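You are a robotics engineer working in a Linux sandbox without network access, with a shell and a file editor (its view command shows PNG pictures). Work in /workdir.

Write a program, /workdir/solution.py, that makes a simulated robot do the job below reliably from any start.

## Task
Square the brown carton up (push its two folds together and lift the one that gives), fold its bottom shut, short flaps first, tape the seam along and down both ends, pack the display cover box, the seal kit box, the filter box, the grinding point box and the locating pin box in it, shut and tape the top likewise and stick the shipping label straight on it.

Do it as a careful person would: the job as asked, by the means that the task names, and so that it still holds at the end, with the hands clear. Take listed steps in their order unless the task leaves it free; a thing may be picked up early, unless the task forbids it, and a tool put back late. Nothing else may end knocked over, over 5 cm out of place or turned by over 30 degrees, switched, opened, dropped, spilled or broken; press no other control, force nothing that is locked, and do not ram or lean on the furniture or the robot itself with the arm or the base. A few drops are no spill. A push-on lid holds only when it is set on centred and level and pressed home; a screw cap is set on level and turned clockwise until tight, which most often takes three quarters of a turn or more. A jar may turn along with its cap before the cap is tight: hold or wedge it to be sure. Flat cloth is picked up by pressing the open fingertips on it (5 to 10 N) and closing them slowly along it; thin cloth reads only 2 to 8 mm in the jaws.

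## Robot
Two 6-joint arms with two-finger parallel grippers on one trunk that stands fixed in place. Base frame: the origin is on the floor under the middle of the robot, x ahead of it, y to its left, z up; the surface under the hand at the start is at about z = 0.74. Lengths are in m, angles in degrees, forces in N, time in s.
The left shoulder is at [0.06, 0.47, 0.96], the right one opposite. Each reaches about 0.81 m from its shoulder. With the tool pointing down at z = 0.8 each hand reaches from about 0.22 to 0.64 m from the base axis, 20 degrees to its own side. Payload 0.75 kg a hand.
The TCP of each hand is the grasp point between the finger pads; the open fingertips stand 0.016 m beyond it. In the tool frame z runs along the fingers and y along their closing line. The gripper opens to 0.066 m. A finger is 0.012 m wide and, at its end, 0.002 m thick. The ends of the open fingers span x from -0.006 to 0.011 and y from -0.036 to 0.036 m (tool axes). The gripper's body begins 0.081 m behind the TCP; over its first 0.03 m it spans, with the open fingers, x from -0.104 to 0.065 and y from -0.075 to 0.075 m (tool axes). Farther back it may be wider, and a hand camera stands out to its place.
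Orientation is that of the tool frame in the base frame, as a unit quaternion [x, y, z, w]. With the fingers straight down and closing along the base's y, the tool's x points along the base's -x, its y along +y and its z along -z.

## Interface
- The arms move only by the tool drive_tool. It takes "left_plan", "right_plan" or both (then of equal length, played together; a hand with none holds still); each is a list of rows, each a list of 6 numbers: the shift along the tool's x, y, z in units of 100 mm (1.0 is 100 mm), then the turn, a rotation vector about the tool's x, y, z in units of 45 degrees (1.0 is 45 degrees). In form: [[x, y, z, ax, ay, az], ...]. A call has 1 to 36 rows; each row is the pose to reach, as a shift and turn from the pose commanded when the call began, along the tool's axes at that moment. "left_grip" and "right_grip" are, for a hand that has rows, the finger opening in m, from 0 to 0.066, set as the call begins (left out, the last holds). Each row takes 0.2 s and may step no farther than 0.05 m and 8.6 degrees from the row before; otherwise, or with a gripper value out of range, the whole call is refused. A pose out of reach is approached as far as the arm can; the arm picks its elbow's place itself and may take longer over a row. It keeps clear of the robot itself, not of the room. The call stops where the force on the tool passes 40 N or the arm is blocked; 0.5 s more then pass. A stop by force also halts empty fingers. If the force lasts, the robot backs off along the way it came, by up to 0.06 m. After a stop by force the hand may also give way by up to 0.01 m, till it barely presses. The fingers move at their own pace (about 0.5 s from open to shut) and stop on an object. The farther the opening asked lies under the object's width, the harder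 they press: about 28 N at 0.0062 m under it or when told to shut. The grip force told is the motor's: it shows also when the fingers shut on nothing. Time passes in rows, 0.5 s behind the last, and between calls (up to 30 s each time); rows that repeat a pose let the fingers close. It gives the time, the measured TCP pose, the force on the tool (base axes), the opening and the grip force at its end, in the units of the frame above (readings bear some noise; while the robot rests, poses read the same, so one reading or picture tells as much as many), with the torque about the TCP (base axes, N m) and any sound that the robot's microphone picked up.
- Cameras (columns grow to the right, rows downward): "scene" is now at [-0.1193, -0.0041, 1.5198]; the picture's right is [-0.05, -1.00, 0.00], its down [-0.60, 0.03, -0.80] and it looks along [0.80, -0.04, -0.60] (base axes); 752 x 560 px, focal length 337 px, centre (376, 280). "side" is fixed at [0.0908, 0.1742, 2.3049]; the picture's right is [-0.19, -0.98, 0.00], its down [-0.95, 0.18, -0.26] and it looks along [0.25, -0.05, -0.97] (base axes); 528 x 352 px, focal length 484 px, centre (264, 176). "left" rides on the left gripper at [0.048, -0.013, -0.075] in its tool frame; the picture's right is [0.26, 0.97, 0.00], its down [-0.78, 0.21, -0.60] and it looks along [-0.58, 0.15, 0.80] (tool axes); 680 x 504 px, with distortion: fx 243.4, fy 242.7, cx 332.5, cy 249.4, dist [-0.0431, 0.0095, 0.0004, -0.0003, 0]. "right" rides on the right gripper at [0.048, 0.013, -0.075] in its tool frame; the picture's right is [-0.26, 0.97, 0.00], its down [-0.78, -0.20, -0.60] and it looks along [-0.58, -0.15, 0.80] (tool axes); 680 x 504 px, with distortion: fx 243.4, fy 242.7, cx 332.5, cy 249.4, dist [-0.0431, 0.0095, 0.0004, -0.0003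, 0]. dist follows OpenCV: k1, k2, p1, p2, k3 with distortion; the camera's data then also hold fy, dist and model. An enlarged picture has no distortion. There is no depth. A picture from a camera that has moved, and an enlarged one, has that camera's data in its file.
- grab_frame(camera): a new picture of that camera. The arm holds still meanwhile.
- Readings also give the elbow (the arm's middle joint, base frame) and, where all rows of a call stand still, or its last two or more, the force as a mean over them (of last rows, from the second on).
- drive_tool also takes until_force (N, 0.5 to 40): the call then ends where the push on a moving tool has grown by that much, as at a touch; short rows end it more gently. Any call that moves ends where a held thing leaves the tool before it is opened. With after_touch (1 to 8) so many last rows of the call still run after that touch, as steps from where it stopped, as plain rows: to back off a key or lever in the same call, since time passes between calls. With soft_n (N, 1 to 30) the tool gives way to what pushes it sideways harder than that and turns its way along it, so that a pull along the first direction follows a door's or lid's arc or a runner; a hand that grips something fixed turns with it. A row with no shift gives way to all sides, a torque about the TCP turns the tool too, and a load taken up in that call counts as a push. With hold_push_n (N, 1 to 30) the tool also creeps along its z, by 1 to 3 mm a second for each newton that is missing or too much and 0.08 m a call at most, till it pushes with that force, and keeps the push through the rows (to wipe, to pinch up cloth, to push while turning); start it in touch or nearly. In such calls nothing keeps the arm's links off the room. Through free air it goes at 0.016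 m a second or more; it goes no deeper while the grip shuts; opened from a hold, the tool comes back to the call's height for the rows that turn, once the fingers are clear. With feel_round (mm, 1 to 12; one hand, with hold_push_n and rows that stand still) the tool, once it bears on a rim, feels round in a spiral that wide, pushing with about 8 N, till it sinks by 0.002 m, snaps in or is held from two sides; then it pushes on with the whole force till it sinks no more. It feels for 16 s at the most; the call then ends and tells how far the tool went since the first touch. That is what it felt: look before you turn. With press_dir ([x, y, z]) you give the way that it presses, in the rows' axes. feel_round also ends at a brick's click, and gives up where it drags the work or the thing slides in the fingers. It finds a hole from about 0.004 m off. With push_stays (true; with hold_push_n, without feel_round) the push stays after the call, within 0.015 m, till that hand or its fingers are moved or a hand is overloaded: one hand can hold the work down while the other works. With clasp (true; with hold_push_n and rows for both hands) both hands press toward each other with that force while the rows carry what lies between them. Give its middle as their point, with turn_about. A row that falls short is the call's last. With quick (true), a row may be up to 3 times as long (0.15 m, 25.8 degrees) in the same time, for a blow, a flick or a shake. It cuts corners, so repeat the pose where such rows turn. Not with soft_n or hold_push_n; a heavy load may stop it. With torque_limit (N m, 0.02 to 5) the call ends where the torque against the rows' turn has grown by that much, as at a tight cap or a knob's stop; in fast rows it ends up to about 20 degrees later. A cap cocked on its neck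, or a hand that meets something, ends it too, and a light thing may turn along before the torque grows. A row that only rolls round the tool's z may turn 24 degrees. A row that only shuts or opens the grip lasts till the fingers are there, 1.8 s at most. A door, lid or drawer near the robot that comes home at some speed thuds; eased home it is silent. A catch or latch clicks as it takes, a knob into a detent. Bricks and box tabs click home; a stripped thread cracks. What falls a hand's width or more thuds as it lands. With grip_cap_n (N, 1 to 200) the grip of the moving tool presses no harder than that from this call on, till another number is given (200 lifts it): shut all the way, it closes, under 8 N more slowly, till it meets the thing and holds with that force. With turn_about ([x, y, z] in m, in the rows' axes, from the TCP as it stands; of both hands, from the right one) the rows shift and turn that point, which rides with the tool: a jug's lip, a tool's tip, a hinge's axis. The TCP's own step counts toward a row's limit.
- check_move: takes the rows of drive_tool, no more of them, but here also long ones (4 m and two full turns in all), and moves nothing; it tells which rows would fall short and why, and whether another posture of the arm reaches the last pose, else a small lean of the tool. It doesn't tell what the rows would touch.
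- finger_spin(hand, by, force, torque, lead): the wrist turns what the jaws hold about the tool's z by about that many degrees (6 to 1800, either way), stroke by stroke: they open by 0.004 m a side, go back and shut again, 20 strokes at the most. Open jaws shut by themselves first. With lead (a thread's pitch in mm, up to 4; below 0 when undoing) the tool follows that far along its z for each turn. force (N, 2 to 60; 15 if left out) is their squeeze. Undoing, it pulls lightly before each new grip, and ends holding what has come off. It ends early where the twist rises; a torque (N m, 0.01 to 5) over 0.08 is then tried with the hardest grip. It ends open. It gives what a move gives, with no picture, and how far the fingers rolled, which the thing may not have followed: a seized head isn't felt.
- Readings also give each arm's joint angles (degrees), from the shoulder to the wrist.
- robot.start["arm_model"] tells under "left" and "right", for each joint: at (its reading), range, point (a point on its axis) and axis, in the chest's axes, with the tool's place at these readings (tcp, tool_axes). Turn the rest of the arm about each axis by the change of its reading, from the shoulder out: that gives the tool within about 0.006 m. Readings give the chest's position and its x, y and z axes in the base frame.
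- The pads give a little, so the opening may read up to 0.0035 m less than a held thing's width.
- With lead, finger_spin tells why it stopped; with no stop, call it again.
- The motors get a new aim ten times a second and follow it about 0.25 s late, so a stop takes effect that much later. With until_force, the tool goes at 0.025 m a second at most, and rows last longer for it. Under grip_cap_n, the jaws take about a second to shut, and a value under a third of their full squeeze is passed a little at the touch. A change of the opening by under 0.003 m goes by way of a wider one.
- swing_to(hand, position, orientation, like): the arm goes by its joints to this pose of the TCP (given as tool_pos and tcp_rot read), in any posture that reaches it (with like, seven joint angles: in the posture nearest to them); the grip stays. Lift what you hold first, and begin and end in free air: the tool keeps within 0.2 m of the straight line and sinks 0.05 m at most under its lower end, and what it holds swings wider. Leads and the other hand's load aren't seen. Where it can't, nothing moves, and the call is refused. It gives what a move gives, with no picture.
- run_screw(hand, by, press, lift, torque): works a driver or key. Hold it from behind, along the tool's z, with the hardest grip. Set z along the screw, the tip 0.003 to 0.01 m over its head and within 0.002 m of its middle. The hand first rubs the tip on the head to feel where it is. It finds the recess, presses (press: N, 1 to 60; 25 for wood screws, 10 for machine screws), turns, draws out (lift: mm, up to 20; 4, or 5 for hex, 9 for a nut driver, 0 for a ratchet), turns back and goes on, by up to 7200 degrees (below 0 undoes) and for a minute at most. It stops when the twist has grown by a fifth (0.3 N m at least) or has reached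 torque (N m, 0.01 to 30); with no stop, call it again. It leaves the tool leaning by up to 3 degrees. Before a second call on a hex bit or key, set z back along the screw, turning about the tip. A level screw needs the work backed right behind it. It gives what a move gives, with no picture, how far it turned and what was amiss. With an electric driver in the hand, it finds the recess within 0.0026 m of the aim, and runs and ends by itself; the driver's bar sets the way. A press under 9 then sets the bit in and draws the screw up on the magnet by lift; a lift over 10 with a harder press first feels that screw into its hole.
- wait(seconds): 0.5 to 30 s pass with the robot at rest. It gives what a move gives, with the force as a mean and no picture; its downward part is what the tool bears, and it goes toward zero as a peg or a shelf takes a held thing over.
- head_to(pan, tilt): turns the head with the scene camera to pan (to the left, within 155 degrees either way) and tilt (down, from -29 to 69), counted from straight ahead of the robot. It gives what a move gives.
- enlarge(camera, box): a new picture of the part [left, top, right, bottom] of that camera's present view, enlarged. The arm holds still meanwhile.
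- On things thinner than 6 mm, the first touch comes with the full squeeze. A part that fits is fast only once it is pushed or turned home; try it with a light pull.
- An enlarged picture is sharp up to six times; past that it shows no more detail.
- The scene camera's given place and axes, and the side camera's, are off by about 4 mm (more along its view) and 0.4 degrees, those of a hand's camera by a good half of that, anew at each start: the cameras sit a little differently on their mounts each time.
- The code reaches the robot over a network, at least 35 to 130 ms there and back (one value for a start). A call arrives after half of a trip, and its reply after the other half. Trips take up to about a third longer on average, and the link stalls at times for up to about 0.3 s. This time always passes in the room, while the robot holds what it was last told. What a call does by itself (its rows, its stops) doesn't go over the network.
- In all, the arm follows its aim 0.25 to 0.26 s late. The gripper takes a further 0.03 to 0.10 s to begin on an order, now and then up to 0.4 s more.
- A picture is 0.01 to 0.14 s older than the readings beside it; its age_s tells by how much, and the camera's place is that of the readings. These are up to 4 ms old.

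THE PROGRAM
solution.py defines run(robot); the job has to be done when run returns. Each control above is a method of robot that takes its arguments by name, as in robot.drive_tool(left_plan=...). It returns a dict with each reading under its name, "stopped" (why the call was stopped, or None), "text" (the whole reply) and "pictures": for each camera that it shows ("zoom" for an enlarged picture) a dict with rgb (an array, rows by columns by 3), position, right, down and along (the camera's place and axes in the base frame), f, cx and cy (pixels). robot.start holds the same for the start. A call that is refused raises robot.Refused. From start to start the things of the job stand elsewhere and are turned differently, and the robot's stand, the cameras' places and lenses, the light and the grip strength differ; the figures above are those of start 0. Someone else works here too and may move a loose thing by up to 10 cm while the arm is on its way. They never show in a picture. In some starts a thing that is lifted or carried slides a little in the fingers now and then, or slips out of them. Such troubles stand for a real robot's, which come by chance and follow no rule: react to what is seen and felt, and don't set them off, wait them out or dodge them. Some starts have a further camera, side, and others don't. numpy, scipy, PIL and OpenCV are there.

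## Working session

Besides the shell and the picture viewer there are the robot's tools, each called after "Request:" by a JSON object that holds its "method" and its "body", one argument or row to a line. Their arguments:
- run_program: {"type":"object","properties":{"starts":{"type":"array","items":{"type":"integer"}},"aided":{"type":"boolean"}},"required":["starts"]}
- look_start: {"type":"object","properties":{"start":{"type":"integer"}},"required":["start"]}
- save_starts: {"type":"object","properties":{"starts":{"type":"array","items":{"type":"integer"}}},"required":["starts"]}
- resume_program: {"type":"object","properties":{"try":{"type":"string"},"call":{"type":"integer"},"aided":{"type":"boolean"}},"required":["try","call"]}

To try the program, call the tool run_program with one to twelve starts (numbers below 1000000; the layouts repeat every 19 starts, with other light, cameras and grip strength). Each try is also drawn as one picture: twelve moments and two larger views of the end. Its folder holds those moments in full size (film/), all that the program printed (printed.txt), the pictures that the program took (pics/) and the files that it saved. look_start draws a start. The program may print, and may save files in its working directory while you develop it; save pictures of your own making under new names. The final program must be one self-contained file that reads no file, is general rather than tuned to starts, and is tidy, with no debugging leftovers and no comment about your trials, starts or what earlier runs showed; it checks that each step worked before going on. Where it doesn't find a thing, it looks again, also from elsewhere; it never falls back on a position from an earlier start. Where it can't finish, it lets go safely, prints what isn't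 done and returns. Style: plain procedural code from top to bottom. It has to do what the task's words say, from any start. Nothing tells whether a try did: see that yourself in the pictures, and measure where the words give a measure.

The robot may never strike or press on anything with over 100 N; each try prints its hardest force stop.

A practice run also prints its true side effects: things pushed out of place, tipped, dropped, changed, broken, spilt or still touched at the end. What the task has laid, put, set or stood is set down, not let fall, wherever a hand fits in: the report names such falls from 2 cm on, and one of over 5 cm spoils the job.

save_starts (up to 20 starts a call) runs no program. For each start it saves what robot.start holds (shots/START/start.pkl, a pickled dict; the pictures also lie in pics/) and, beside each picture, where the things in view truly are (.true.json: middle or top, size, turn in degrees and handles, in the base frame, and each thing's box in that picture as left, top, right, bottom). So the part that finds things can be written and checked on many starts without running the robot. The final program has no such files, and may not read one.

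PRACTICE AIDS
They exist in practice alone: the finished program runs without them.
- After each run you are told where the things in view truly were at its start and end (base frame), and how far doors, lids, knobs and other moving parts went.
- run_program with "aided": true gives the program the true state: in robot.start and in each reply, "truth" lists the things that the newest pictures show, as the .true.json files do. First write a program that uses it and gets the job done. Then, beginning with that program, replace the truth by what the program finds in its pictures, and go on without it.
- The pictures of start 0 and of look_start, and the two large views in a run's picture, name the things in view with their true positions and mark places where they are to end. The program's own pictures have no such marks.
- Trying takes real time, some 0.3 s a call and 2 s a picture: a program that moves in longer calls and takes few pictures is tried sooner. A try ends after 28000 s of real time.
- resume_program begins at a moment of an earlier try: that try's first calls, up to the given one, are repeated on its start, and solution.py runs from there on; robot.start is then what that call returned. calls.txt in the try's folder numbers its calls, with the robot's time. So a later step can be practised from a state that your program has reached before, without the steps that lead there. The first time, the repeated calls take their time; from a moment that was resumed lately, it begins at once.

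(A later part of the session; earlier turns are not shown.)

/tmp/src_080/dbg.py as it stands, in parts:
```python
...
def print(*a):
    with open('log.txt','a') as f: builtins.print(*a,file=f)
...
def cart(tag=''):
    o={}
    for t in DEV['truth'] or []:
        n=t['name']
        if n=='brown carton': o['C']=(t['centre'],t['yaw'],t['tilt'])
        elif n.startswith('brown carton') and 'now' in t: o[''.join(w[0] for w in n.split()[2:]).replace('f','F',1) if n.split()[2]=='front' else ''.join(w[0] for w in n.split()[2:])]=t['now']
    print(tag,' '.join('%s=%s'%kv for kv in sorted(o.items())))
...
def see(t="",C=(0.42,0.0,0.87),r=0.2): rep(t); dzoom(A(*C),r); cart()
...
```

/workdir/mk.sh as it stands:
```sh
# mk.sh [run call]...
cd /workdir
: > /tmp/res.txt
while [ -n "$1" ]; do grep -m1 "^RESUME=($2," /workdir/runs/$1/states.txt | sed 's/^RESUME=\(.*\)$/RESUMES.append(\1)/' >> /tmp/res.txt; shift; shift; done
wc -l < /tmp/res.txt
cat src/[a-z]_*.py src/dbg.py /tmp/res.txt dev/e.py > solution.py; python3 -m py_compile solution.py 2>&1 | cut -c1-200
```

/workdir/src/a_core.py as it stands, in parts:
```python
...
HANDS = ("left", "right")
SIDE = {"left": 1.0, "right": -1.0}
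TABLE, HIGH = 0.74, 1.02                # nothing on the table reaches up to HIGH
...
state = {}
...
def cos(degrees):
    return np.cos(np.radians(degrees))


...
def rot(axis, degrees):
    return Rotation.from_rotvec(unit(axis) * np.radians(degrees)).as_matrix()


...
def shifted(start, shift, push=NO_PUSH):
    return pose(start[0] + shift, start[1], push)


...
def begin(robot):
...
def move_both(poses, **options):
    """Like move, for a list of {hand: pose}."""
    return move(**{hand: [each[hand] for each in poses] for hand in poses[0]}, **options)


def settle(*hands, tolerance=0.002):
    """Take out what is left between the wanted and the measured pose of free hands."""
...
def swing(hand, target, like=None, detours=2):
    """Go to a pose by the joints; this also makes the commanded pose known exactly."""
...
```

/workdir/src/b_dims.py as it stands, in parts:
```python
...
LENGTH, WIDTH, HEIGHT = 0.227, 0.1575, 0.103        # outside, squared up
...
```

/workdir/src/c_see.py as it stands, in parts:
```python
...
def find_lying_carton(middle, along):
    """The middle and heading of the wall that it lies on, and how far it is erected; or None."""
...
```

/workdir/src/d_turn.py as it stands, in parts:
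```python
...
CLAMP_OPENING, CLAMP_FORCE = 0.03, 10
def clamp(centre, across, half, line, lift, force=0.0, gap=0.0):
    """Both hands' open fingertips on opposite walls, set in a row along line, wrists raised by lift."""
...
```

View /tmp/a.png

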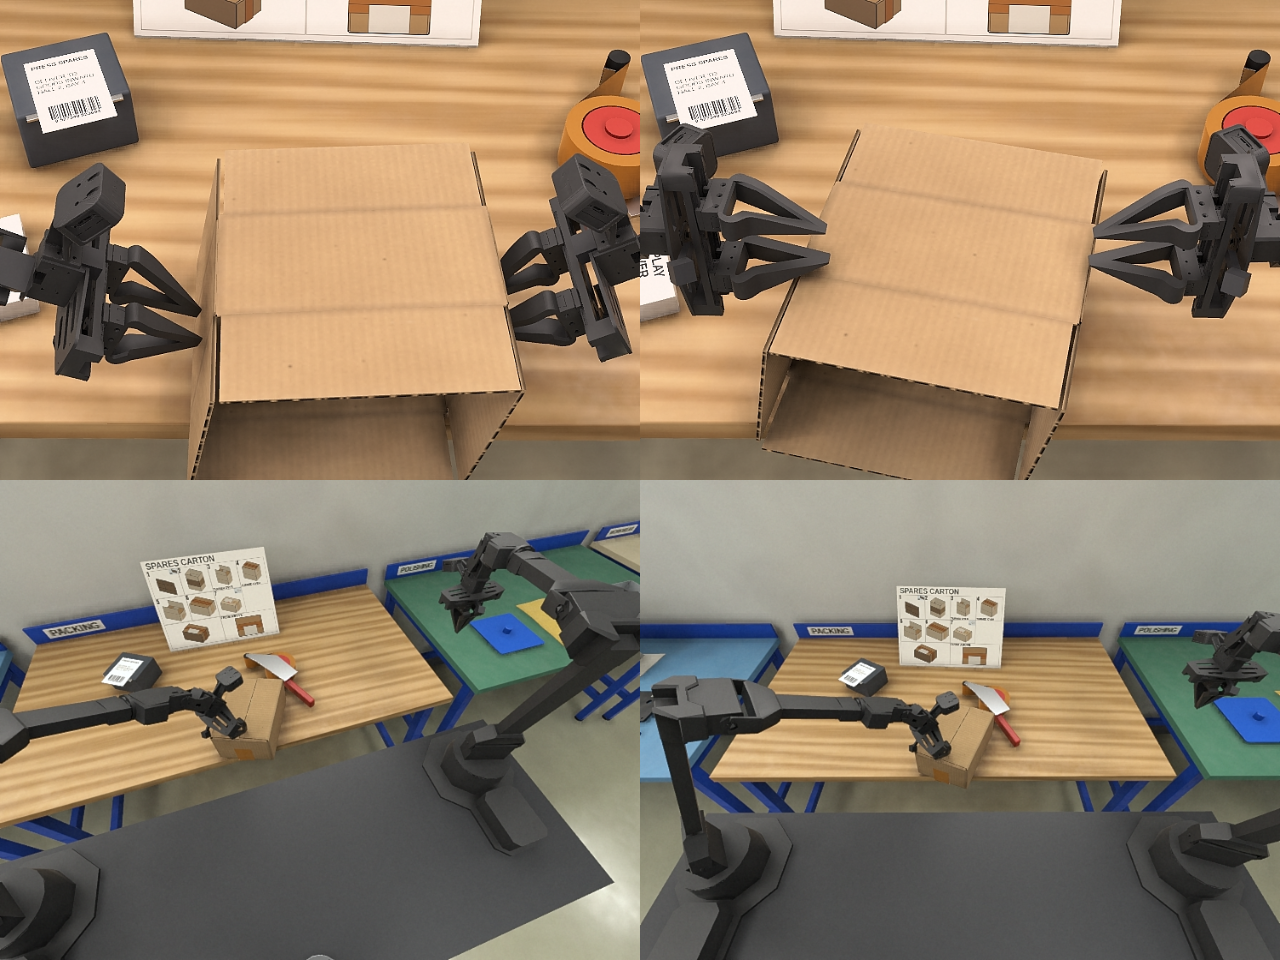

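```bash
cd /workdir; cat src/c_see.py
```

```text
# ---------------------------------------------------------------- seeing
# A shape is a function from rows of parameters to edges (row, edge, end, xyz) and panels (row, panel, corner, xyz).

def project(picture, points):
    rays = np.asarray(points) - picture["position"]
    sideways = np.stack([rays @ picture["right"], rays @ picture["down"]], axis=-1)
    return vec(picture["cx"], picture["cy"]) + picture["f"] * sideways / np.maximum(rays @ picture["along"], 0.01)[..., None]


def on_plane(picture, pixels, height):
    """The points at that height which the pixels show."""
    sideways = (np.asarray(pixels, float) + 0.5 - vec(picture["cx"], picture["cy"])) / picture["f"]
    rays = picture["along"] + sideways @ np.array([picture["right"], picture["down"]])
    return picture["position"] + rays * ((height - picture["position"][2]) / rays[..., 2:])


def displaced(picture, shift, turn):
    axes = turn @ np.column_stack([picture["right"], picture["down"], picture["along"]])
    return dict(picture, position=picture["position"] + shift, right=axes[:, 0], down=axes[:, 1], along=axes[:, 2])


def remounted(picture, error):
    """The picture with its camera shifted and turned by error, which is in the camera's axes."""
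    axes = np.column_stack([picture["right"], picture["down"], picture["along"]])
    return displaced(picture, axes @ error[:3], Rotation.from_rotvec(axes @ error[3:], degrees=True).as_matrix())


def overview():
    picture = remounted(call("grab_frame", camera="scene")["pictures"]["scene"], state["camera error"])
    state["view"] = dict(picture, rgb=None, size=vec(*picture["rgb"].shape[1::-1]))
    return picture


def enlarged(camera, box):
    return call("enlarge", camera=camera, box=np.round(box).astype(int).tolist())["pictures"]["zoom"]


def look_at(point, radius):
    """An enlarged scene picture of that much room round a point."""
    view, size = state["view"], state["view"]["size"]
    half = min(view["f"] * radius / ((point - view["position"]) @ view["along"]), size[1] / 2) * size / size[1]
    middle = np.clip(project(view, point), half, size - half)
    return remounted(enlarged("scene", np.r_[middle - half, middle + half]), state["camera error"])


def hand_view(hand, part):
    """A part of a hand camera's view, given in shares of its size, free of distortion."""
    picture = enlarged(hand, vec(*part) * np.tile(state["picture size"][hand], 2))
    read, true = read_pose(hand), measured(hand)
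    turn = true[1] @ read[1].T
    position = true[0] + turn @ (picture["position"] - read[0]) + state[hand]["camera aside"] * true[1][:, 1]
    return displaced(picture, position - picture["position"], turn)


def colours(picture):
    """Hue in degrees from -60 to 300, saturation and brightness."""
    hue, saturation, value = cv2.split(cv2.cvtColor(cv2.GaussianBlur(np.float32(picture["rgb"] / 255), (0, 0), 1), cv2.COLOR_RGB2HSV))
    return (hue + 60) % 360 - 60, saturation, value


def arm_pixels(picture):
    _, saturation, value = colours(picture)
    grey = (saturation * value < 0.07) & (value < 0.6)
    return ndimage.binary_dilation(ndimage.binary_opening(grey, iterations=4), iterations=6)


def painted(picture, paint):
    hue, saturation, value = colours(picture)
    if paint == "white":
        return (saturation < 0.2) & (value > 0.5)
    low, high, least = {"red": (-20, 14, 0.4), "wood": (22, 42, 0.25), "tape": (22, 40, 0.68), "yellow": (40, 65, 0.6),
                        "green": (80, 170, 0.22), "blue": (200, 245, 0.33)}[paint]
    return (hue > low) & (hue < high) & (saturation > least) & (value > 0.12)


def blobs(mask, least):
    """The pixels (column, row) of each patch of a mask, largest first; thin gaps are bridged."""
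    labels, count = ndimage.label(ndimage.binary_dilation(mask))
    found = [np.argwhere((labels[window] == i + 1) & mask[window])[:, ::-1] + (window[1].start, window[0].start)
             for i, window in enumerate(ndimage.find_objects(labels))]
    return sorted((pixels for pixels in found if len(pixels) >= least), key=len, reverse=True)


def edge_field(picture, ignore=None, faint=0.05):
    """Per pixel, a complex number: how clear an edge is, at twice the angle of its normal."""
    light = cv2.GaussianBlur(np.log(np.float32(picture["rgb"]) + 20), (0, 0), 1.3)
    light = light + 1.5 * (light - light.mean(axis=2, keepdims=True))
    slope = cv2.Sobel(light, -1, 1, 0, scale=1 / 8) + 1j * cv2.Sobel(light, -1, 0, 1, scale=1 / 8)
    field = (slope ** 2).mean(axis=2)
    strength = np.sqrt(abs(field)) + 1e-6
    field = field / (strength * (strength + faint))
    return field if ignore is None else field * ~ignore


def spread_along(ends, count=10):
    share = ((np.arange(count) + 0.5) / count)[:, None]
    return ends[..., :1, :] * (1 - share) + ends[..., 1:, :] * share


def in_sight(eye, points, panels):
    """Which points no panel hides; the panels are parallelograms."""
    corner, u, v = panels[:, 0], panels[:, 1] - panels[:, 0], panels[:, 3] - panels[:, 0]
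    to_panel = np.linalg.inv(np.stack([u, v, np.cross(u, v)], axis=-1))
    start = np.einsum("pij,pj->pi", to_panel, eye - corner)
    way = np.einsum("pij,...j->...pi", to_panel, points - eye)
    share = -start[:, 2] / (way[..., 2] + 1e-12)
    hit = start[:, :2] + share[..., None] * way[..., :2]
    return ~((share > 0) & (share < 0.993) & (abs(hit - 0.5) < 0.499).all(axis=-1)).any(axis=-1)


def edge_support(picture, field, edges):
    """How well the picture shows each piece of each edge, and the pieces' lengths in pixels."""
    ends = project(picture, edges)
    way = (ends[..., 1, :] - ends[..., 0, :]) @ np.array([1, 1j])
    pixels = np.float32(spread_along(ends) - 0.5)
    found = cv2.remap(field, pixels.reshape(len(ends), -1, 2), None, cv2.INTER_LINEAR).reshape(pixels.shape)
    twice = -(way / (abs(way) + 1e-9)) ** 2
    return found[..., 0] * twice.real[..., None] + found[..., 1] * twice.imag[..., None], abs(way)[..., None]


def fit(picture, field, shape, guess, spread, blurs=(7, 3.5, 1.8), rows=240, rounds=22):
    """The parameters, within spread of the guess, at which a shape's edges match the picture; and how well."""
    guess, spread, random = np.asarray(guess, float), np.asarray(spread, float), np.random.default_rng(0)
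    crowd, best = random.uniform(-1, 1, (rows, len(guess))), np.zeros(len(guess))
    for blur in blurs:
        blurred = cv2.GaussianBlur(np.float32(np.dstack([field.real, field.imag])), (0, 0), blur)
        edges, panels = shape((guess + best * spread)[None])
        shown = (abs(spread_along(project(picture, edges)) / field.shape[::-1] - 0.5) < 0.5).all(axis=-1)
        weights = edge_support(picture, blurred, edges)[1] * in_sight(picture["position"], spread_along(edges[0]), panels[0]) * shown

        def merit(rows):
            support = edge_support(picture, blurred, shape(guess + rows * spread)[0])[0]
            return (support * weights).sum(axis=(1, 2)) / weights.sum() - 0.004 * (rows ** 2).sum(axis=1)

        crowd = np.clip(crowd + random.normal(0, 0.01 * blur, crowd.shape), -1, 1)
        merits = merit(crowd)
        for _ in range(rounds):
            leader = crowd[random.choice(np.argsort(-merits)[:rows // 8], rows)]
            pull, mix = random.uniform(0.3, 1, (2, rows, 1))
            trial = crowd + pull * (leader - crowd) + 0.6 * mix * (random.permutation(crowd) - random.permutation(crowd))
            trial = np.clip(np.where(random.random(crowd.shape) < 0.85, trial, crowd), -1, 1)
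            tried = merit(trial)
            crowd[tried > merits], merits = trial[tried > merits], np.maximum(tried, merits)
        best = crowd[merits.argmax()].copy()
    return guess + best * spread, merits.max()


def panel(middle, u, v):
    return np.stack([middle - u - v, middle + u - v, middle + u + v, middle - u + v], axis=-2)


def outlined(panels):
    panels = np.stack(panels, axis=1)
    return np.stack([panels, np.roll(panels, 1, axis=2)], axis=3).reshape(len(panels), -1, 2, 3), panels


def levels(degrees):
    return cos(degrees) * X + sin(degrees) * Y


# ---------------------------------------------------------------- getting ready

HEAD_POSES = ((0, 48), (18, 42), (-18, 54))
# Where each hand shows its shut fingertips to the scene camera: x, distance from the middle, z, azimuth, pitch.
SHOWINGS = ((0.32, 0.41, 0.9, 0, 90), (0.28, 0.38, 0.92, 60, 20), (0.26, 0.35, 0.98, 60, 40), (0.28, 0.12, 1.04, 120, 50),
            (0.37, 0.14, 0.92, 140, 50), (0.46, 0.12, 0.9, 90, 90), (0.46, 0.12, 0.9, 90, 50), (0.43, 0.13, 0.91, 30, 20),
            (0.31, 0.33, 0.94, 0, 15))
ZERO_ERROR_SIZE, CAMERA_ERROR_SIZE = vec(1.5, 0.4, 0.3, 3.5, 1, 0), vec(0.003, 0.003, 0.006, 0.3, 0.3, 0.3)


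def turn_head(pan, tilt):
    call("head_to", pan=pan, tilt=tilt)
    return overview()


def search(name, find):
    """What find returns, looking again from other head poses while that is None."""
    found = find()
    if found is None:
        for head in HEAD_POSES[1:]:
            turn_head(*head)
            found = find()
            if found is not None:
                break
        turn_head(*HEAD_POSES[0])
    if found is None:
        raise Trouble(f"the {name} is not to be seen")
    return found


def tip_pixel(picture, hand):
    """Where the picture shows the dark wedge of the shut fingers end, or None."""
    tip, (_, saturation, value), reach = fingertip(hand), colours(picture), 70
    dark = (value < 0.55 * np.percentile(value, 80)) & (saturation * value < 0.12)
    wedge = np.array([(x * thick, y * wide, -back) for back, thick, wide in ((0, 0.002, 0.001), (0.02, 0.007, 0.008))
                      for x in (-1, 1) for y in (-1, 1)])
    corners = project(picture, tip + wedge @ measured(hand)[1].T) - project(picture, tip)
    behind, offsets = unit(corners[4:].mean(axis=0)), np.dstack(np.mgrid[-reach:reach + 1, -reach:reach + 1][::-1])
    near = offsets @ behind < (corners[4:] @ behind).min()
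    inside = near & (cv2.fillConvexPoly(np.zeros(near.shape), cv2.convexHull(np.int32(np.round(corners + reach))), 1) > 0)
    halo = near & ndimage.binary_dilation(inside, iterations=9) & ~inside
    match = cv2.filter2D(np.float32(dark), -1, np.float32(inside / inside.sum() - halo / halo.sum()), borderType=cv2.BORDER_CONSTANT)
    _, best, _, pixel = cv2.minMaxLoc(match)
    if best < 0.65:
        return None
    pixels = np.argwhere(dark)[:, ::-1]
    pixels = pixels[np.linalg.norm(pixels - pixel, axis=1) < 18]
    return pixels[pixels @ behind < (pixels @ behind).min() + 4].mean(axis=0) + 0.5


def show_tip(hand, x, aside, z, azimuth, pitch):
    tip, ahead = vec(x, SIDE[hand] * aside, z), aim(-SIDE[hand] * azimuth, pitch)[:, 2]
    line = np.cross(ahead, tip - state["view"]["position"])
    swing(hand, min((tip_at(tip, frame(ahead, side * line)) for side in (-1, 1)), key=lambda each: abs(inverse(hand, each)[5])))


def camera_aside(hand):
    """How far off to the side a hand's camera is mounted, by its own view of the shut fingers as they point down."""
    picture, tip = hand_view(hand, (0.3, 0.2, 0.7, 0.6)), fingertip(hand)
    pixel = tip_pixel(picture, hand)
    return 0.0 if pixel is None else (tip - on_plane(picture, pixel - 0.5, tip[2])) @ measured(hand)[1][:, 1]


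def calibrate():
    """Find the joints' zero errors and the cameras' mounting errors from where the fingertips are seen."""
    sights = []
    move(left=wanted("left"), right=wanted("right"), left_grip=0, right_grip=0)
    asides = {hand: [camera_aside(hand)] for hand in HANDS}
    for showing in SHOWINGS:
        for hand in HANDS:
            show_tip(hand, *showing)
        wait(0.5)
        for hand in HANDS:
            picture = look_at(fingertip(hand), 0.08)
            pixel = tip_pixel(picture, hand)
            if pixel is not None:
                sights.append((hand, joint_angles(hand), picture, pixel))
            if showing[-1] == 90:
                asides[hand].append(camera_aside(hand))

    def errors(row):
        return dict(zip(HANDS, row[:12].reshape(2, 6) * ZERO_ERROR_SIZE)), row[12:] * CAMERA_ERROR_SIZE

    def misses(row):
        zeros, camera = errors(row)
        for hand, q, picture, pixel in sights:
            tip = tip_of(forward(hand, q + zeros[hand]))
            yield (project(remounted(picture, camera), tip) - pixel) * np.linalg.norm(tip - picture["position"]) / picture["f"]

    def residuals(row, scale):
        return np.r_[np.ravel([miss / 0.0012 / np.sqrt(1 + np.linalg.norm(miss) / scale) for miss in misses(row)]), row]

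    row = optimize.least_squares(residuals, np.zeros(18), args=(0.003,), max_nfev=12).x
    sights = [sight for sight, miss in zip(sights, misses(row)) if np.linalg.norm(miss) < 0.006]
    if min(sum(sight[0] == hand for sight in sights) for hand in HANDS) < 4:
        raise Trouble("the fingertips are not to be seen")
    row = optimize.least_squares(residuals, row, args=(0.02,), max_nfev=8).x
    zeros, state["camera error"] = errors(row)
    note('calib', len(sights), zeros, state["camera error"], np.round(1000 * np.linalg.norm(list(misses(row)), axis=1), 1))
    for hand in HANDS:
        state[hand].update({"zero error": zeros[hand], "camera aside": np.median(asides[hand])}); note('asides', np.array(asides[hand]))


def get_ready():
    park()
    turn_head(*HEAD_POSES[0])
    calibrate()
    park()
    find_table(overview())
    survey()


def find_table(picture):
    """The corners of the wooden top, as far as the picture shows it."""
    points = on_plane(picture, blobs(ndimage.binary_opening(painted(picture, "wood"), iterations=3), 1)[0], TABLE)
    state["table"] = cv2.boxPoints(cv2.minAreaRect(np.float32(points[points[:, 0] < 0.6, :2])))


def table_edge(y):
    """The x of the table's near edge."""
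    near = state["table"][np.argsort(state["table"][:, 0])[:2]]
    return np.polyval(np.polyfit(near[:, 1], near[:, 0], 1), y)


def on_table(point):
    return table_edge(point[1]) - 0.03 < point[0] < 0.9 and state["table"][:, 1].min() < point[1] < state["table"][:, 1].max()


# ---------------------------------------------------------------- finding boxes and the label

COMPASS = levels(np.arange(0, 360, 15)[:, None])[:, :2]
CORNERS = np.array([(x, y, z) for x in (-0.5, 0.5) for y in (-0.5, 0.5) for z in (0, 1)])


def fit_block(picture, pixels, size, floor):
    """The misfit in m, place and heading at which a block of that size best fills a patch of pixels."""
    extent = ((pixels + 0.5) @ COMPASS.T).max(axis=0) + 0.3
    start = on_plane(picture, (pixels.min(axis=0) + pixels.max(axis=0)) / 2, floor + size[2] / 2)
    scale = np.linalg.norm(start - picture["position"]) / picture["f"]

    def misfit(row):
        corners = vec(row[0], row[1], floor) + CORNERS * size @ rot(Z, 1000 * row[2]).T
        return ((project(picture, corners) @ COMPASS.T).max(axis=0) - extent) * scale

    fits = [optimize.least_squares(misfit, (start[0], start[1], yaw / 1000), loss="soft_l1", f_scale=0.001, max_nfev=25)
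            for yaw in (0, 45, 90, 135)]
    best = min(fits, key=lambda result: result.cost)
    return abs(best.fun).mean(), vec(best.x[0], best.x[1], 0), level(1000 * best.x[2])


def blocks_in(picture, paint, size, floor):
    """The patches of that paint which may be a block of that size, the likeliest first: misfit, place and heading."""
    found = []
    for pixels in blobs(ndimage.binary_opening(ndimage.binary_closing(painted(picture, paint))), 30)[:25]:
        points = on_plane(picture, pixels, floor + size[2] / 2)
        if 0.5 < np.linalg.norm(np.ptp(points, axis=0)) / np.linalg.norm(size) < 2 and on_table(points.mean(axis=0)):
            found.append(fit_block(picture, pixels, size, floor))
    return sorted((each for each in found if each[0] < 0.016), key=lambda each: each[0])


# ---------------------------------------------------------------- finding the carton

def carton_panels(middle, along, across, up, upper_flaps, lower_flaps=True):
    """Walls and flaps; upper_flaps holds the angles of the far, near, left and right one."""
    long, short, panels = (LENGTH - CARD) / 2, (WIDTH - CARD) / 2, []
    sides = ((along, long, across, short, SHORT_FLAP), (-along, long, across, short, SHORT_FLAP),
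             (across, short, along, long, LONG_FLAP), (-across, short, along, long, LONG_FLAP))
    for (out, away, side, half, flap), angle in zip(sides, upper_flaps):
        wall, way = middle + away * out, cos(angle) * up - sin(angle) * out
        panels += [panel(wall, half * side, HEIGHT / 2 * up),
                   panel(wall + (HEIGHT / 2 + flap - LONG_FLAP) * up + LONG_FLAP / 2 * way, (half - 0.002) * side, LONG_FLAP / 2 * way)]
        if lower_flaps:
            panels.append(panel(wall - (HEIGHT + flap) / 2 * up, (half - 0.002) * side, flap / 2 * up))
    return panels


def flat_carton(rows):
    """Parameters as for lying_carton: the upper layer's outline, slots and creases."""
    x, y, yaw = rows.T[..., None]
    along = levels(yaw)
    middle, deep = x * X + y * Y + (TABLE + 0.008) * Z, np.cross(Z, along)
    spans = ((-0.036, 0.076), (0.152, 0.11))
    return outlined([panel(middle + ahead * along + away * deep, half * along, length * deep)
                     for ahead, half in spans for away, length in ((-0.089, 0.038), (0.089, 0.038))]
                    + [panel(middle + 0.075 * along, 0.187 * along, 0.05 * deep)])


def lying_carton(rows):
    """Parameters: the middle of the wall that it lies on, that wall's heading, and how far it is erected."""
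    x, y, yaw, erected = rows.T[..., None]
    along = levels(yaw)
    across = cos(erected) * along + sin(erected) * Z
    middle = x * X + y * Y + (TABLE + CARD / 2) * Z + (WIDTH - CARD) / 2 * across
    return outlined(carton_panels(middle, along, across, np.cross(along, Z), (0, 0, 0, 0)))


def standing_carton(on_flaps):
    """Parameters: the middle, the heading, how far it is out of square, and the upper flaps' angles."""
    def shape(rows):
        x, y, yaw, skew, *flaps = rows.T[..., None]
        middle = x * X + y * Y + (TABLE + HEIGHT / 2 + on_flaps * LONG_FLAP) * Z
        return outlined(carton_panels(middle, levels(yaw), levels(yaw + 90 + skew), Z + 0 * x, flaps, on_flaps))
    return shape


def match(shape, point, radius, guess, spread, least, carton=True):
    """Look at a point and fit a shape there; None if it does not match."""
    picture = look_at(point, radius)
    ignore = arm_pixels(picture) | (carton & ndimage.binary_dilation(painted(picture, "white"), iterations=6))
    found, merit = fit(picture, edge_field(picture, ignore), shape, guess, spread)
    note('match', found, round(merit, 3)); sketch(picture, shape, found)
    return found if merit > least else None


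def find_slots(picture):
    """The flat carton's place and heading, roughly, from the two dark slots between its flaps."""
    grid = np.stack([*np.mgrid[0.1:0.8:0.002, -0.2:0.35:0.002], np.full((350, 275), TABLE + 0.008)], axis=-1)
    light = np.log(np.float32(picture["rgb"][..., 0]) + 20)
    dark = np.minimum(cv2.morphologyEx(light, cv2.MORPH_BLACKHAT, np.ones((1, 11))), 0.5) * ~painted(picture, "white")
    dark = cv2.remap(cv2.GaussianBlur(dark, (0, 0), 1.5), np.float32(project(picture, grid) - 0.5), None, cv2.INTER_LINEAR)
    found = []
    for yaw in range(-124, -55, 2):
        def seen(spots):
            steps = np.round(np.outer(spots, level(yaw + 90)[:2]) / 0.002).astype(int)
            return np.mean([np.roll(dark, -step, axis=(0, 1)) for step in steps], axis=0)
        slot, between = np.linspace(0.055, 0.115, 9), np.linspace(-0.04, 0.04, 9)
        merit = np.minimum(seen(slot), seen(-slot)) - 0.7 * seen(between)
        found.append((merit.max(), *(grid.reshape(-1, 3)[merit.argmax()] - 0.041 * level(yaw))[:2], yaw))
    note('slots', np.round(max(found), 3))
    return max(found)[1:]


def find_flat_carton():
    rough = find_slots(look_at(vec(0.42, 0.05, TABLE), 0.3))
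    middle = vec(*rough[:2], TABLE) + WIDTH / 2 * level(rough[2])
    found = match(flat_carton, middle, 0.2, rough, (0.012, 0.008, 3), 0.1)
    return None if found is None else (vec(*found[:2], 0), level(found[2]))


def find_lying_carton(middle, along):
    """The middle and heading of the wall that it lies on, and how far it is erected; or None."""
    for erected, spread, least in ((92, (0.03, 0.045, 10, 9), 0.24), (70, (0.07, 0.11, 18, 60), 0.2)):
        found = match(lying_carton, middle + (TABLE + 0.06) * Z, 0.24, (*middle[:2], heading(along), erected), spread, least)
        if found is not None:
            return vec(*found[:2], 0), level(found[2]), found[3]
    return None


def match_carton(flaps, leeway, wide=False):
    """Look at the standing carton and note its middle and heading. Returns the angles of the upper flaps, or None."""
    (centre, along), (radius, place, turn, least) = state["carton"], (0.28, 0.12, 35, 0.18) if wide else (0.19, 0.025, 12, 0.165)
    found = match(standing_carton(state["bottom up"]), centre + (top_height() - 0.03) * Z, radius,
                  (*centre[:2], heading(along), 0, *flaps), (place, place, turn, 10, *[leeway] * 4), least)
    if found is None:
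        return None
    state["carton"] = vec(*found[:2], 0), level(found[2] + found[3] / 3)
    return list(found[4:])


def find_carton(flaps, leeway=25):
    return search("carton", lambda: match_carton(flaps, leeway) or match_carton(flaps, leeway, wide=True))


def top_height():
    return TABLE + HEIGHT + state["bottom up"] * LONG_FLAP


# ---------------------------------------------------------------- finding the tape gun
# Gun axes: u from the handle to the roller, v toward the roll's side, w along the roller.

ROLL, ROLL_RADIUS, CORE_RADIUS, TAPE_WIDTH = vec(0.127, 0.022, 0), 0.054, 0.0375, 0.048
ROLLER, ROLLER_RADIUS = vec(0.232, -0.037, 0), 0.012
PLATE_EDGES = (((0.0525, 0.038), (0.0725, 0.037)), ((0.0525, 0.038), (0.0525, 0.025)), ((0.067, -0.0177), (0.095, -0.022)))
GUN_HEIGHT = TABLE + 0.029              # of its middle plane as it lies


def gun_outline(eye):
    """Edges and hiding panels of the gun in its own frame, as seen from eye."""
    edges, panels, face = [], [], TAPE_WIDTH / 2 * Z

    def arc(centre, radius, middle, sweep, count):
        points = centre + radius * levels(middle + np.linspace(-sweep, sweep, count + 1)[:, None])
        edges.extend(zip(points[:-1], points[1:]))
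        return points

    for centre, radius, end, count in ((ROLL, ROLL_RADIUS, face, 12), (ROLLER, ROLLER_RADIUS, 1.1 * face, 5)):
        facing, sweep = heading(eye - centre), np.degrees(np.arccos(min(radius / np.linalg.norm((eye - centre)[:2]), 0.9)))
        rim = arc(centre - face, radius, facing, sweep, count)
        arc(centre + end, radius, facing, *((180, 2 * count) if eye[2] > end[2] else (sweep, count)))
        edges += [(point, point + 2 * face) for point in rim[[0, -1]]]
        panels.append(panel(centre, 0.95 * radius * sin(sweep) * level(facing + 90), face))
        panels += [panel(centre + face, 0.93 * radius * level(turn), 0.25 * radius * level(turn + 90)) for turn in range(0, 180, 30)]
    arc(ROLL + face, CORE_RADIUS, 0, 180, 24)
    section = sorted((vec(0, 0.012 * cos(turn), 0.0175 * sin(turn)) for turn in range(0, 360, 10)),
                     key=lambda point: wrap(heading((point - eye)[1:]) - heading(-eye[1:])))
    edges += [(side + u * X, side + (u + 0.02) * X) for side in (section[0], section[-1]) for u in np.linspace(-0.056, 0.044, 6)]
    edges += [(vec(0.0655, -0.005, 0.0145), vec(0.0655, 0.005, 0.0145))]
    panels.append(panel(0.45 * (section[0] + section[-1]), 0.064 * X, 0.45 * (section[0] - section[-1])))
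    edges += [(vec(*start, -0.0226), vec(*end, -0.0226)) for start, end in PLATE_EDGES]
    leaves, meets = ROLL + ROLL_RADIUS * level(27), ROLLER - ROLLER_RADIUS * level(27)
    edges += [(leaves + side * face, meets + side * face) for side in (-1, 1)]
    panels.append(panel((leaves + meets) / 2, (meets - leaves) / 2, 0.95 * face))
    return np.array(edges), np.array(panels)


def gun_at(picture, origin, axes, pivot, basis=np.eye(3), hiding=np.zeros((0, 4, 3))):
    """Parameters, in the axes of basis: a shift, and a turn about pivot (a point of the gun) in degrees."""
    edges, panels = gun_outline(axes.T @ (picture["position"] - origin))

    def shape(rows):
        turns = Rotation.from_rotvec(rows[:, 3:] @ basis.T, degrees=True).as_matrix() @ axes
        places = (origin + axes @ pivot + rows[:, :3] @ basis.T)[:, None, None]
        moved = [places + (points - pivot) @ turns.transpose(0, 2, 1)[:, None] for points in (edges, panels)]
        return moved[0], np.concatenate([moved[1], np.broadcast_to(hiding, (len(rows), *hiding.shape))], axis=1)
    return shape
```

```bash
cd /workdir; cat > dev/e.py <<'E'
def run(robot):
    begin(robot)
    for dh in (-0.006, -0.003, 0, 0.003):
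        middle, along = state["carton"]
        def hold(place, along, angle, force, gap=0.0):
            p = clamp(place, -along, LENGTH / 2, rot(-along, angle) @ np.cross(Z, along), 30 * cos(angle), force, gap)
            return {h: shifted(p[h], SIDE[h] * dh / 2 * Z, p[h][2]) for h in HANDS}
        start = middle + (TABLE + WIDTH / 2) * Z - 0.005 * np.cross(Z, along)
        apart = hold(start, along, 0, 0, 0.025)
        if dh == -0.006:
            for hand in HANDS: swing(hand, shifted(apart[hand], 0.1 * Z))
        move_both([apart], left_grip=CLAMP_OPENING, right_grip=CLAMP_OPENING)
        settle(*HANDS); see('apart %g' % dh)
        for f in (0, 4, 7, 10):
            move_both([hold(start, along, 0, f)], step=0.008); see('f%g' % f)
        print(find_lying_carton(middle, along))
        move_both([hold(start, along, 0, 0), apart], step=0.01)
        r = find_lying_carton(middle, along); cart(); state["carton"] = r[:2]
E
./mk.sh 083_start17 93; sed -n '76,82p;181,200p' runs/083_start18/log.txt | cut -c1-170
```

```text
1
MARK shutting the bottom 171 t 233.2
 C=([0.394, -0.098, 0.867], -24.0, 90) Fbf=90.3 Ftf=3.8 bbf=90.3 bw=92.1 lbf=90.0 ltf=-0.0 lw=87.9 rbf=90.2
match [-0.0039  0.0011  0.      0.      0.      2.0159] 0.441
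hub off [0.003 0.122]
MARK gun 182 t 251.4
gun [ 0.003  -0.0021  0.007   0.9228 -4.8616  6.597 ] 0.4
G h -139 -24 21 r84 y4 n-7 | -130 -24 27 r86 y4 n-7 | tw-2 dr50
MARK taped 253 t 325.2
STOP 254 drive_tool stopped in row 32 (right hand): the held thing left the tool; the commanded pose is now the measured one
  SHORT 254 ['stopped in row 32 (right hand): the held thing left the tool; the commanded pose is now the measured one']
gun down r tip [ 0.585 -0.291  0.759] err [ 5.  2. 11.] rot [ 0.8 -1.6 -0. ] F [1. 0. 2.] w 0.0 q [  19.   51.   64.    0.   63. -171.]
  SHORT 258 ['left hand out of reach, approached as far as the arm can: row 4 (row 4: the arm is stretched; short by 0.003 m and 0.0 degrees)']
(array([ 0.5312, -0.3075,  0.    ]), array([0.9494, 0.3141, 0.    ])) None
match [  0.4316  -0.0276 -23.9665  -1.7469  90.7848  90.5034  85.5458  88.9467] 0.27
MARK taping the bottom 262 t 346.4
 C=([0.395, -0.097, 0.866], -24.0, 90)
clamped l tip [0.467 0.044 0.851] err [ 2. -2.  1.] rot [-0.2 -0.3  0.2] F [9. 7. 2.] w 0.0295 q [27. 64. 43. 61. 89. 93.]
clamped r tip [ 0.399 -0.1    0.852] err [1. 0. 3.] rot [ 0.3 -0.1  0.1] F [ -5. -11.  -3.] w 0.03 q [ 32.  26. 122. 115.  43.  56.]
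 C=([0.394, -0.098, 0.867], -24.0, 90) Fbf=90.2 Ftf=0.7 bbf=90.3 btf=1.8 bw=92.1 lbf=90.2 rbf=90.0 rw=87.9
over l tip [0.451 0.085 0.838] err [ 1.  1. -2.] rot [0.1 0.1 0.4] F [-4. 13.  2.] w 0.0297 q [ 25.  57.  59.  60.  87. -95.]
over r tip [ 0.385 -0.064  0.84 ] err [ 3. -1.  0.] rot [-0.  -0.4  0.1] F [ -2. -10.   3.] w 0.0297 q [  38.   28.  119.  121.   39. -126.]
 C=([0.389, -0.065, 0.822], 155.0, 91) Fbf=90.2 Ftf=0.7 bbf=90.2 btf=1.6 bw=92.1 lbf=89.9 lw=87.9 rbf=89.9
match [  0.4205   0.0088 -25.4596   2.0456  -4.1527   5.6805   0.4554  -0.2893] 0.262
 C=([0.388, -0.063, 0.792], 154.0, 90) Ftf=0.7 bbf=90.2 btf=1.6 bw=92.1 ltf=-0.0 lw=87.9 rtf=0.5 rw=87.9
MARK over 275 t 371.7
match [  0.4236   0.0091 -25.3291   1.4183  -3.024    3.3665 -67.5731 -66.6247] 0.31
MARK spread 285 t 391.2
```

Request:
{"method": "resume_program", "body": {
  "try": "083_start17",
  "call": 93,
  "aided": true
}}

```text
start 17: the program ran to its end; ended at 148 s after 58 calls; force stops 0; side effects: none; picture: runs/087_start17/film.png
truly, at the start (base frame, m): brown carton middle [0.437, 0.112, 0.742], turned -87.0 degrees; display cover box middle [0.492, 0.309, 0.752], turned -161.0 degrees; brown carton inside top [0.392, 0.109, 0.818], turned -87.0 degrees; seal kit box middle [0.536, 0.424, 0.752], turned 140.0 degrees; filter box middle [0.518, 0.53, 0.758], turned -127.0 degrees; grinding point box middle [0.382, 0.364, 0.751], turned -30.0 degrees; locating pin box middle [0.553, -0.531, 0.754], turned -135.0 degrees; shipping label middle [0.683, 0.262, 0.815], turned -69.0 degrees; brown carton back bottom flap middle [0.356, -0.043, 0.751], turned to 0.0 degrees (shut 90.0, open 0.0); brown carton back wall middle [0.444, -0.038, 0.751], turned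 to 178.0 degrees (shut 90.0, open 0.0); brown carton left bottom flap middle [0.35, 0.142, 0.748], turned to 0.0 degrees (shut 90.0, open 0.0); brown carton front bottom flap middle [0.348, 0.107, 0.742], turned to 0.0 degrees (shut 90.0, open 0.0); brown carton left wall middle [0.435, 0.147, 0.748], turned to 2.0 degrees (shut 90.0, open 0.0); brown carton back top flap middle [0.533, -0.034, 0.751], turned to 0.0 degrees (shut 90.0, open 0.0); brown carton left top flap middle [0.52, 0.151, 0.748], turned to 0.0 degrees (shut 90.0, open 0.0); brown carton front top flap middle [0.525, 0.116, 0.742], turned to 0.0 degrees (shut 90.0, open 0.0)
truly, at the end (base frame, m): brown carton middle [0.382, -0.032, 0.742], turned -84.0 degrees; display cover box middle [0.492, 0.309, 0.752], turned -161.0 degrees; brown carton inside top [0.338, -0.037, 0.818], turned -84.0 degrees; seal kit box middle [0.536, 0.424, 0.752], turned 140.0 degrees; filter box middle [0.518, 0.53, 0.758], turned -127.0 degrees; grinding point box middle [0.382, 0.364, 0.751], turned -30.0 degrees; locating pin box middle [0.553, -0.531, 0.754], turned -135.0 degrees; shipping label middle [0.683, 0.262, 0.815], turned -69.0 degrees; brown carton left wall middle [0.373, 0.062, 0.817], turned to 76.7 degrees (shut 90.0, open 0.0); brown carton right wall middle [0.395, -0.161, 0.816], turned to 76.7 degrees (shut 90.0, open 0.0); brown carton left bottom flap middle [0.288, 0.053, 0.817], turned to -0.0 degrees (shut 90.0, open 0.0); brown carton right bottom flap middle [0.311, -0.169, 0.816], turned to -0.0 degrees (shut 90.0, open 0.0); brown carton left top flap middle [0.457, 0.07, 0.817], turned to -0.0 degrees (shut 90.0, open 0.0); brown carton right top flap middle [0.48, -0.152, 0.816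], turned to -0.0 degrees (shut 90.0, open 0.0); brown carton back wall middle [0.386, -0.067, 0.891], turned to 103.3 degrees (shut 90.0, open 0.0); brown carton back bottom flap middle [0.297, -0.076, 0.891], turned to 0.0 degrees (shut 90.0, open 0.0)
truly, parts that move: brown carton back bottom flap turns from 90 (shut) to 0 (open) degrees: 0 at the start, 0 to 0 on the way, 0 at the end; brown carton back wall turns from 90 (shut) to 0 (open) degrees: 178 at the start, 45 to 178 on the way, 103.3 at the end; brown carton left bottom flap turns from 90 (shut) to 0 (open) degrees: 0 at the start, 0 to 0 on the way, -0 at the end; brown carton front bottom flap turns from 90 (shut) to 0 (open) degrees: 0 at the start, 0 to 0.1 on the way, 0.1 at the end; brown carton left wall turns from 90 (shut) to 0 (open) degrees: 2 at the start, 2 to 135 on the way, 76.7 at the end; brown carton back top flap turns from 90 (shut) to 0 (open) degrees: 0 at the start, 0 to 0 on the way, 0 at the end; brown carton left top flap turns from 90 (shut) to 0 (open) degrees: 0 at the start, 0 to 0 on the way, -0 at the end; brown carton front top flap turns from 90 (shut) to 0 (open) degrees: 0 at the start, 0 to 0 on the way, 0 at the end
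```

```bash
cd /workdir; cut -c1-115 runs/087_start17/log.txt | sed 's/rot \[[^]]*\]//; s/bbf=[^ ]* //; s/btf=[^ ]* //; s/lbf.*//'
```

```text
apart -0.006 l tip [0.366 0.125 0.816] err [ 1.  1. -0.]  F [ 4. -2. -5.] w 0.0299 q [  29.   29. 
apart -0.006 r tip [ 0.383 -0.157  0.821] err [ 1. -0. -1.]  F [-2. -2.  2.] w 0.0303 q [  21. 
 C=([0.385, -0.016, 0.742], -87.0, 0) bw=87.8 
f0 l tip [0.368 0.101 0.817] err [1. 3. 1.]  F [-5.  5.  4.] w 0.0303 q [  32.   30.  121.  105.  
f0 r tip [ 0.381 -0.132  0.822] err [ 0. -1. -0.]  F [-4. -5.  3.] w 0.0303 q [  25.   31.  117
 C=([0.386, -0.016, 0.742], -87.0, 0) bw=90.2 
f4 l tip [0.368 0.101 0.817] err [2. 2. 1.]  F [-1.  7. -1.] w 0.0299 q [  32.   30.  120.  105.  
f4 r tip [ 0.381 -0.132  0.822] err [ 1. -0.  0.]  F [-4. -6.  2.] w 0.0303 q [  25.   31.  117
 C=([0.386, -0.016, 0.742], -87.0, 0) bw=90.3 
f7 l tip [0.369 0.101 0.817] err [3. 2. 1.]  F [0. 9. 0.] w 0.0299 q [  32.   30.  120.  105.   47
f7 r tip [ 0.382 -0.132  0.822] err [ 1. -0.  0.]  F [ -2. -10.   1.] w 0.0303 q [  25.   31.  
 C=([0.387, -0.016, 0.742], -87.0, 0) bw=90.3 
f10 l tip [0.37  0.101 0.817] err [4. 2. 1.]  F [ 0. 11. -2.] w 0.0299 q [  32.   30.  120.  10
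f10 r tip [ 0.382 -0.132  0.822] err [ 1. -0.  0.]  F [ -2. -13.   0.] w 0.0303 q [  25.   31. 
 C=([0.388, -0.019, 0.742], -87.0, 0) bw=87.8 
match [  0.3813  -0.0203 -86.7534  93.111 ] 0.299
(array([ 0.3813, -0.0203,  0.    ]), array([ 0.0566, -0.9984,  0.    ]), np.float64(93.11104289120686))
match [  0.3793  -0.0248 -86.2962  92.0758] 0.301
 C=([0.386, -0.025, 0.742], -87.0, 0) bw=87.7 
apart -0.003 l tip [0.364 0.115 0.812] err [-1. -0. -5.]  F [-5.  3.  3.] w 0.0299 q [  30.   3
apart -0.003 r tip [ 0.383 -0.166  0.821] err [-0. -1.  0.]  F [2. 2. 1.] w 0.0303 q [  20.   3
 C=([0.386, -0.025, 0.742], -87.0, 0) bw=87.8 
f0 l tip [0.367 0.091 0.812] err [ 0.  1. -5.]  F [-5.  4.  4.] w 0.0301 q [  33.   31.  119.  
f0 r tip [ 0.383 -0.143  0.82 ] err [ 1. -2. -0.]  F [-5. -4.  3.] w 0.0304 q [  23.   31.  117
 C=([0.386, -0.025, 0.742], -87.0, 0) bw=90.8 
f4 l tip [0.368 0.091 0.812] err [ 2.  0. -5.]  F [-1.  6. -1.] w 0.0299 q [  33.   31.  119.  106
f4 r tip [ 0.383 -0.143  0.82 ] err [ 1. -2. -0.]  F [-3. -6.  1.] w 0.0303 q [  23.   31.  117
 C=([0.387, -0.026, 0.742], -87.0, 0) bw=90.8 
f7 l tip [0.369 0.09  0.812] err [ 2. -0. -5.]  F [ 3.  7. -3.] w 0.0299 q [  34.   31.  119.  106
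f7 r tip [ 0.383 -0.142  0.82 ] err [ 1. -2.  0.]  F [-3. -9.  1.] w 0.0303 q [  23.   31.  117
 C=([0.388, -0.034, 0.742], -87.0, 0) bw=84.8 
f10 l tip [0.367 0.089 0.813] err [ 1. -2. -5.]  F [ 3.  9. -5.] w 0.0299 q [  34.   31.  119.  10
f10 r tip [ 0.384 -0.142  0.821] err [ 2. -1.  1.]  F [ -1. -11.   1.] w 0.0303 q [  23.   31. 
 C=([0.388, -0.045, 0.745], -87.0, 0) bw=75.9 
match [  0.3831  -0.0395 -85.8237 100.9999] 0.27
(array([ 0.3831, -0.0395,  0.    ]), array([ 0.0728, -0.9973,  0.    ]), np.float64(100.99992405490869))
match [  0.3749  -0.0497 -84.4698  92.7364] 0.296
 C=([0.382, -0.05, 0.742], -85.0, 0) bw=87.4 
apart 0 l tip [0.357 0.089 0.82 ] err [ 1. -1.  1.]  F [-1.  2.  1.] w 0.0299 q [  35.   29.  1
apart 0 r tip [ 0.383 -0.19   0.819] err [-1. -0.  0.]  F [ 3.  1. -2.] w 0.0303 q [  16.   30.  1
 C=([0.382, -0.05, 0.742], -85.0, 0) bw=87.8 
f0 l tip [0.362 0.067 0.815] err [ 3.  2. -4.]  F [-5.  7.  5.] w 0.0303 q [  38.   31.  119.  114
f0 r tip [ 0.38  -0.167  0.818] err [-1. -2. -1.]  F [-4. -7.  5.] w 0.0303 q [  20.   31.  118
 C=([0.382, -0.05, 0.742], -85.0, 0) bw=90.6 
f4 l tip [0.362 0.067 0.814] err [ 4.  2. -4.]  F [-3.  8.  2.] w 0.0299 q [  38.   31.  118.  113
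f4 r tip [ 0.381 -0.166  0.818] err [-0. -1. -1.]  F [-4. -8.  3.] w 0.0303 q [  20.   31.  118
 C=([0.383, -0.049, 0.742], -85.0, 0) bw=90.6 
f7 l tip [0.363 0.066 0.815] err [ 4.  2. -4.]  F [-2. 11. -1.] w 0.0298 q [  38.   31.  118.  113
f7 r tip [ 0.381 -0.166  0.818] err [ 0. -1. -1.]  F [ -5. -13.   2.] w 0.0303 q [  20.   31.  
 C=([0.383, -0.049, 0.742], -85.0, 0) bw=90.6 
f10 l tip [0.363 0.066 0.815] err [ 4.  2. -4.]  F [-0. 13. -4.] w 0.0298 q [  38.   31.  118.  11
f10 r tip [ 0.382 -0.166  0.818] err [ 0. -1. -1.]  F [ -4. -14.   2.] w 0.0303 q [  20.   31. 
 C=([0.383, -0.049, 0.742], -85.0, 0) bw=90.6 
match [  0.377   -0.0502 -83.9401  89.7376] 0.311
(array([ 0.377 , -0.0502,  0.    ]), array([ 0.1056, -0.9944,  0.    ]), np.float64(89.7375931231483))
match [  0.3762  -0.0503 -84.0208  90.0497] 0.331
 C=([0.383, -0.049, 0.742], -85.0, 0) bw=90.3 
apart 0.003 l tip [0.358 0.089 0.819] err [ 1.  0. -1.]  F [ 4. -3. -4.] w 0.0299 q [  35.   29
apart 0.003 r tip [ 0.386 -0.192  0.817] err [ 0. -1. -1.]  F [-4. -0.  0.] w 0.0303 q [  15.   31
 C=([0.383, -0.049, 0.742], -85.0, 0) bw=90.3 
f0 l tip [0.361 0.065 0.819] err [ 2.  1. -1.]  F [-4.  5.  3.] w 0.0301 q [  38.   30.  119.  
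f0 r tip [ 0.384 -0.168  0.817] err [ 1. -2. -0.]  F [-4. -4.  3.] w 0.0303 q [  19.   31.  117
 C=([0.383, -0.049, 0.742], -85.0, 0) bw=91.7 
f4 l tip [0.362 0.065 0.82 ] err [ 3.  1. -1.]  F [-0.  8.  1.] w 0.0299 q [  38.   31.  118.  
f4 r tip [ 0.385 -0.168  0.817] err [ 1. -2. -0.]  F [-2. -9.  4.] w 0.0303 q [  19.   31.  117
 C=([0.384, -0.049, 0.742], -85.0, 0) bw=92.1 
f7 l tip [0.363 0.064 0.82 ] err [4. 0. 0.]  F [-0. 10. -0.] w 0.0298 q [  38.   30.  118.  114
f7 r tip [ 0.385 -0.168  0.816] err [ 2. -2. -1.]  F [ -4. -12.   2.] w 0.0303 q [  19.   31.  
 C=([0.384, -0.04, 0.743], -85.0, 0) bw=98.6 
f10 l tip [0.362 0.064 0.821] err [ 3. -0.  0.]  F [-2. 14. -3.] w 0.0299 q [  38.   30.  118. 
f10 r tip [ 0.386 -0.167  0.816] err [ 3. -2. -1.]  F [ -2. -11.   0.] w 0.0303 q [  19.   31. 
 C=([0.383, -0.036, 0.744], -84.0, 0) bw=101.5 
match [  0.3794  -0.0502 -84.4513  84.7804] 0.248
(array([ 0.3794, -0.0502,  0.    ]), array([ 0.0967, -0.9953,  0.    ]), np.float64(84.78041385113104))
match [  0.3764  -0.0479 -84.1242  83.7484] 0.241
 C=([0.382, -0.032, 0.742], -84.0, 0) bw=103.3 
```

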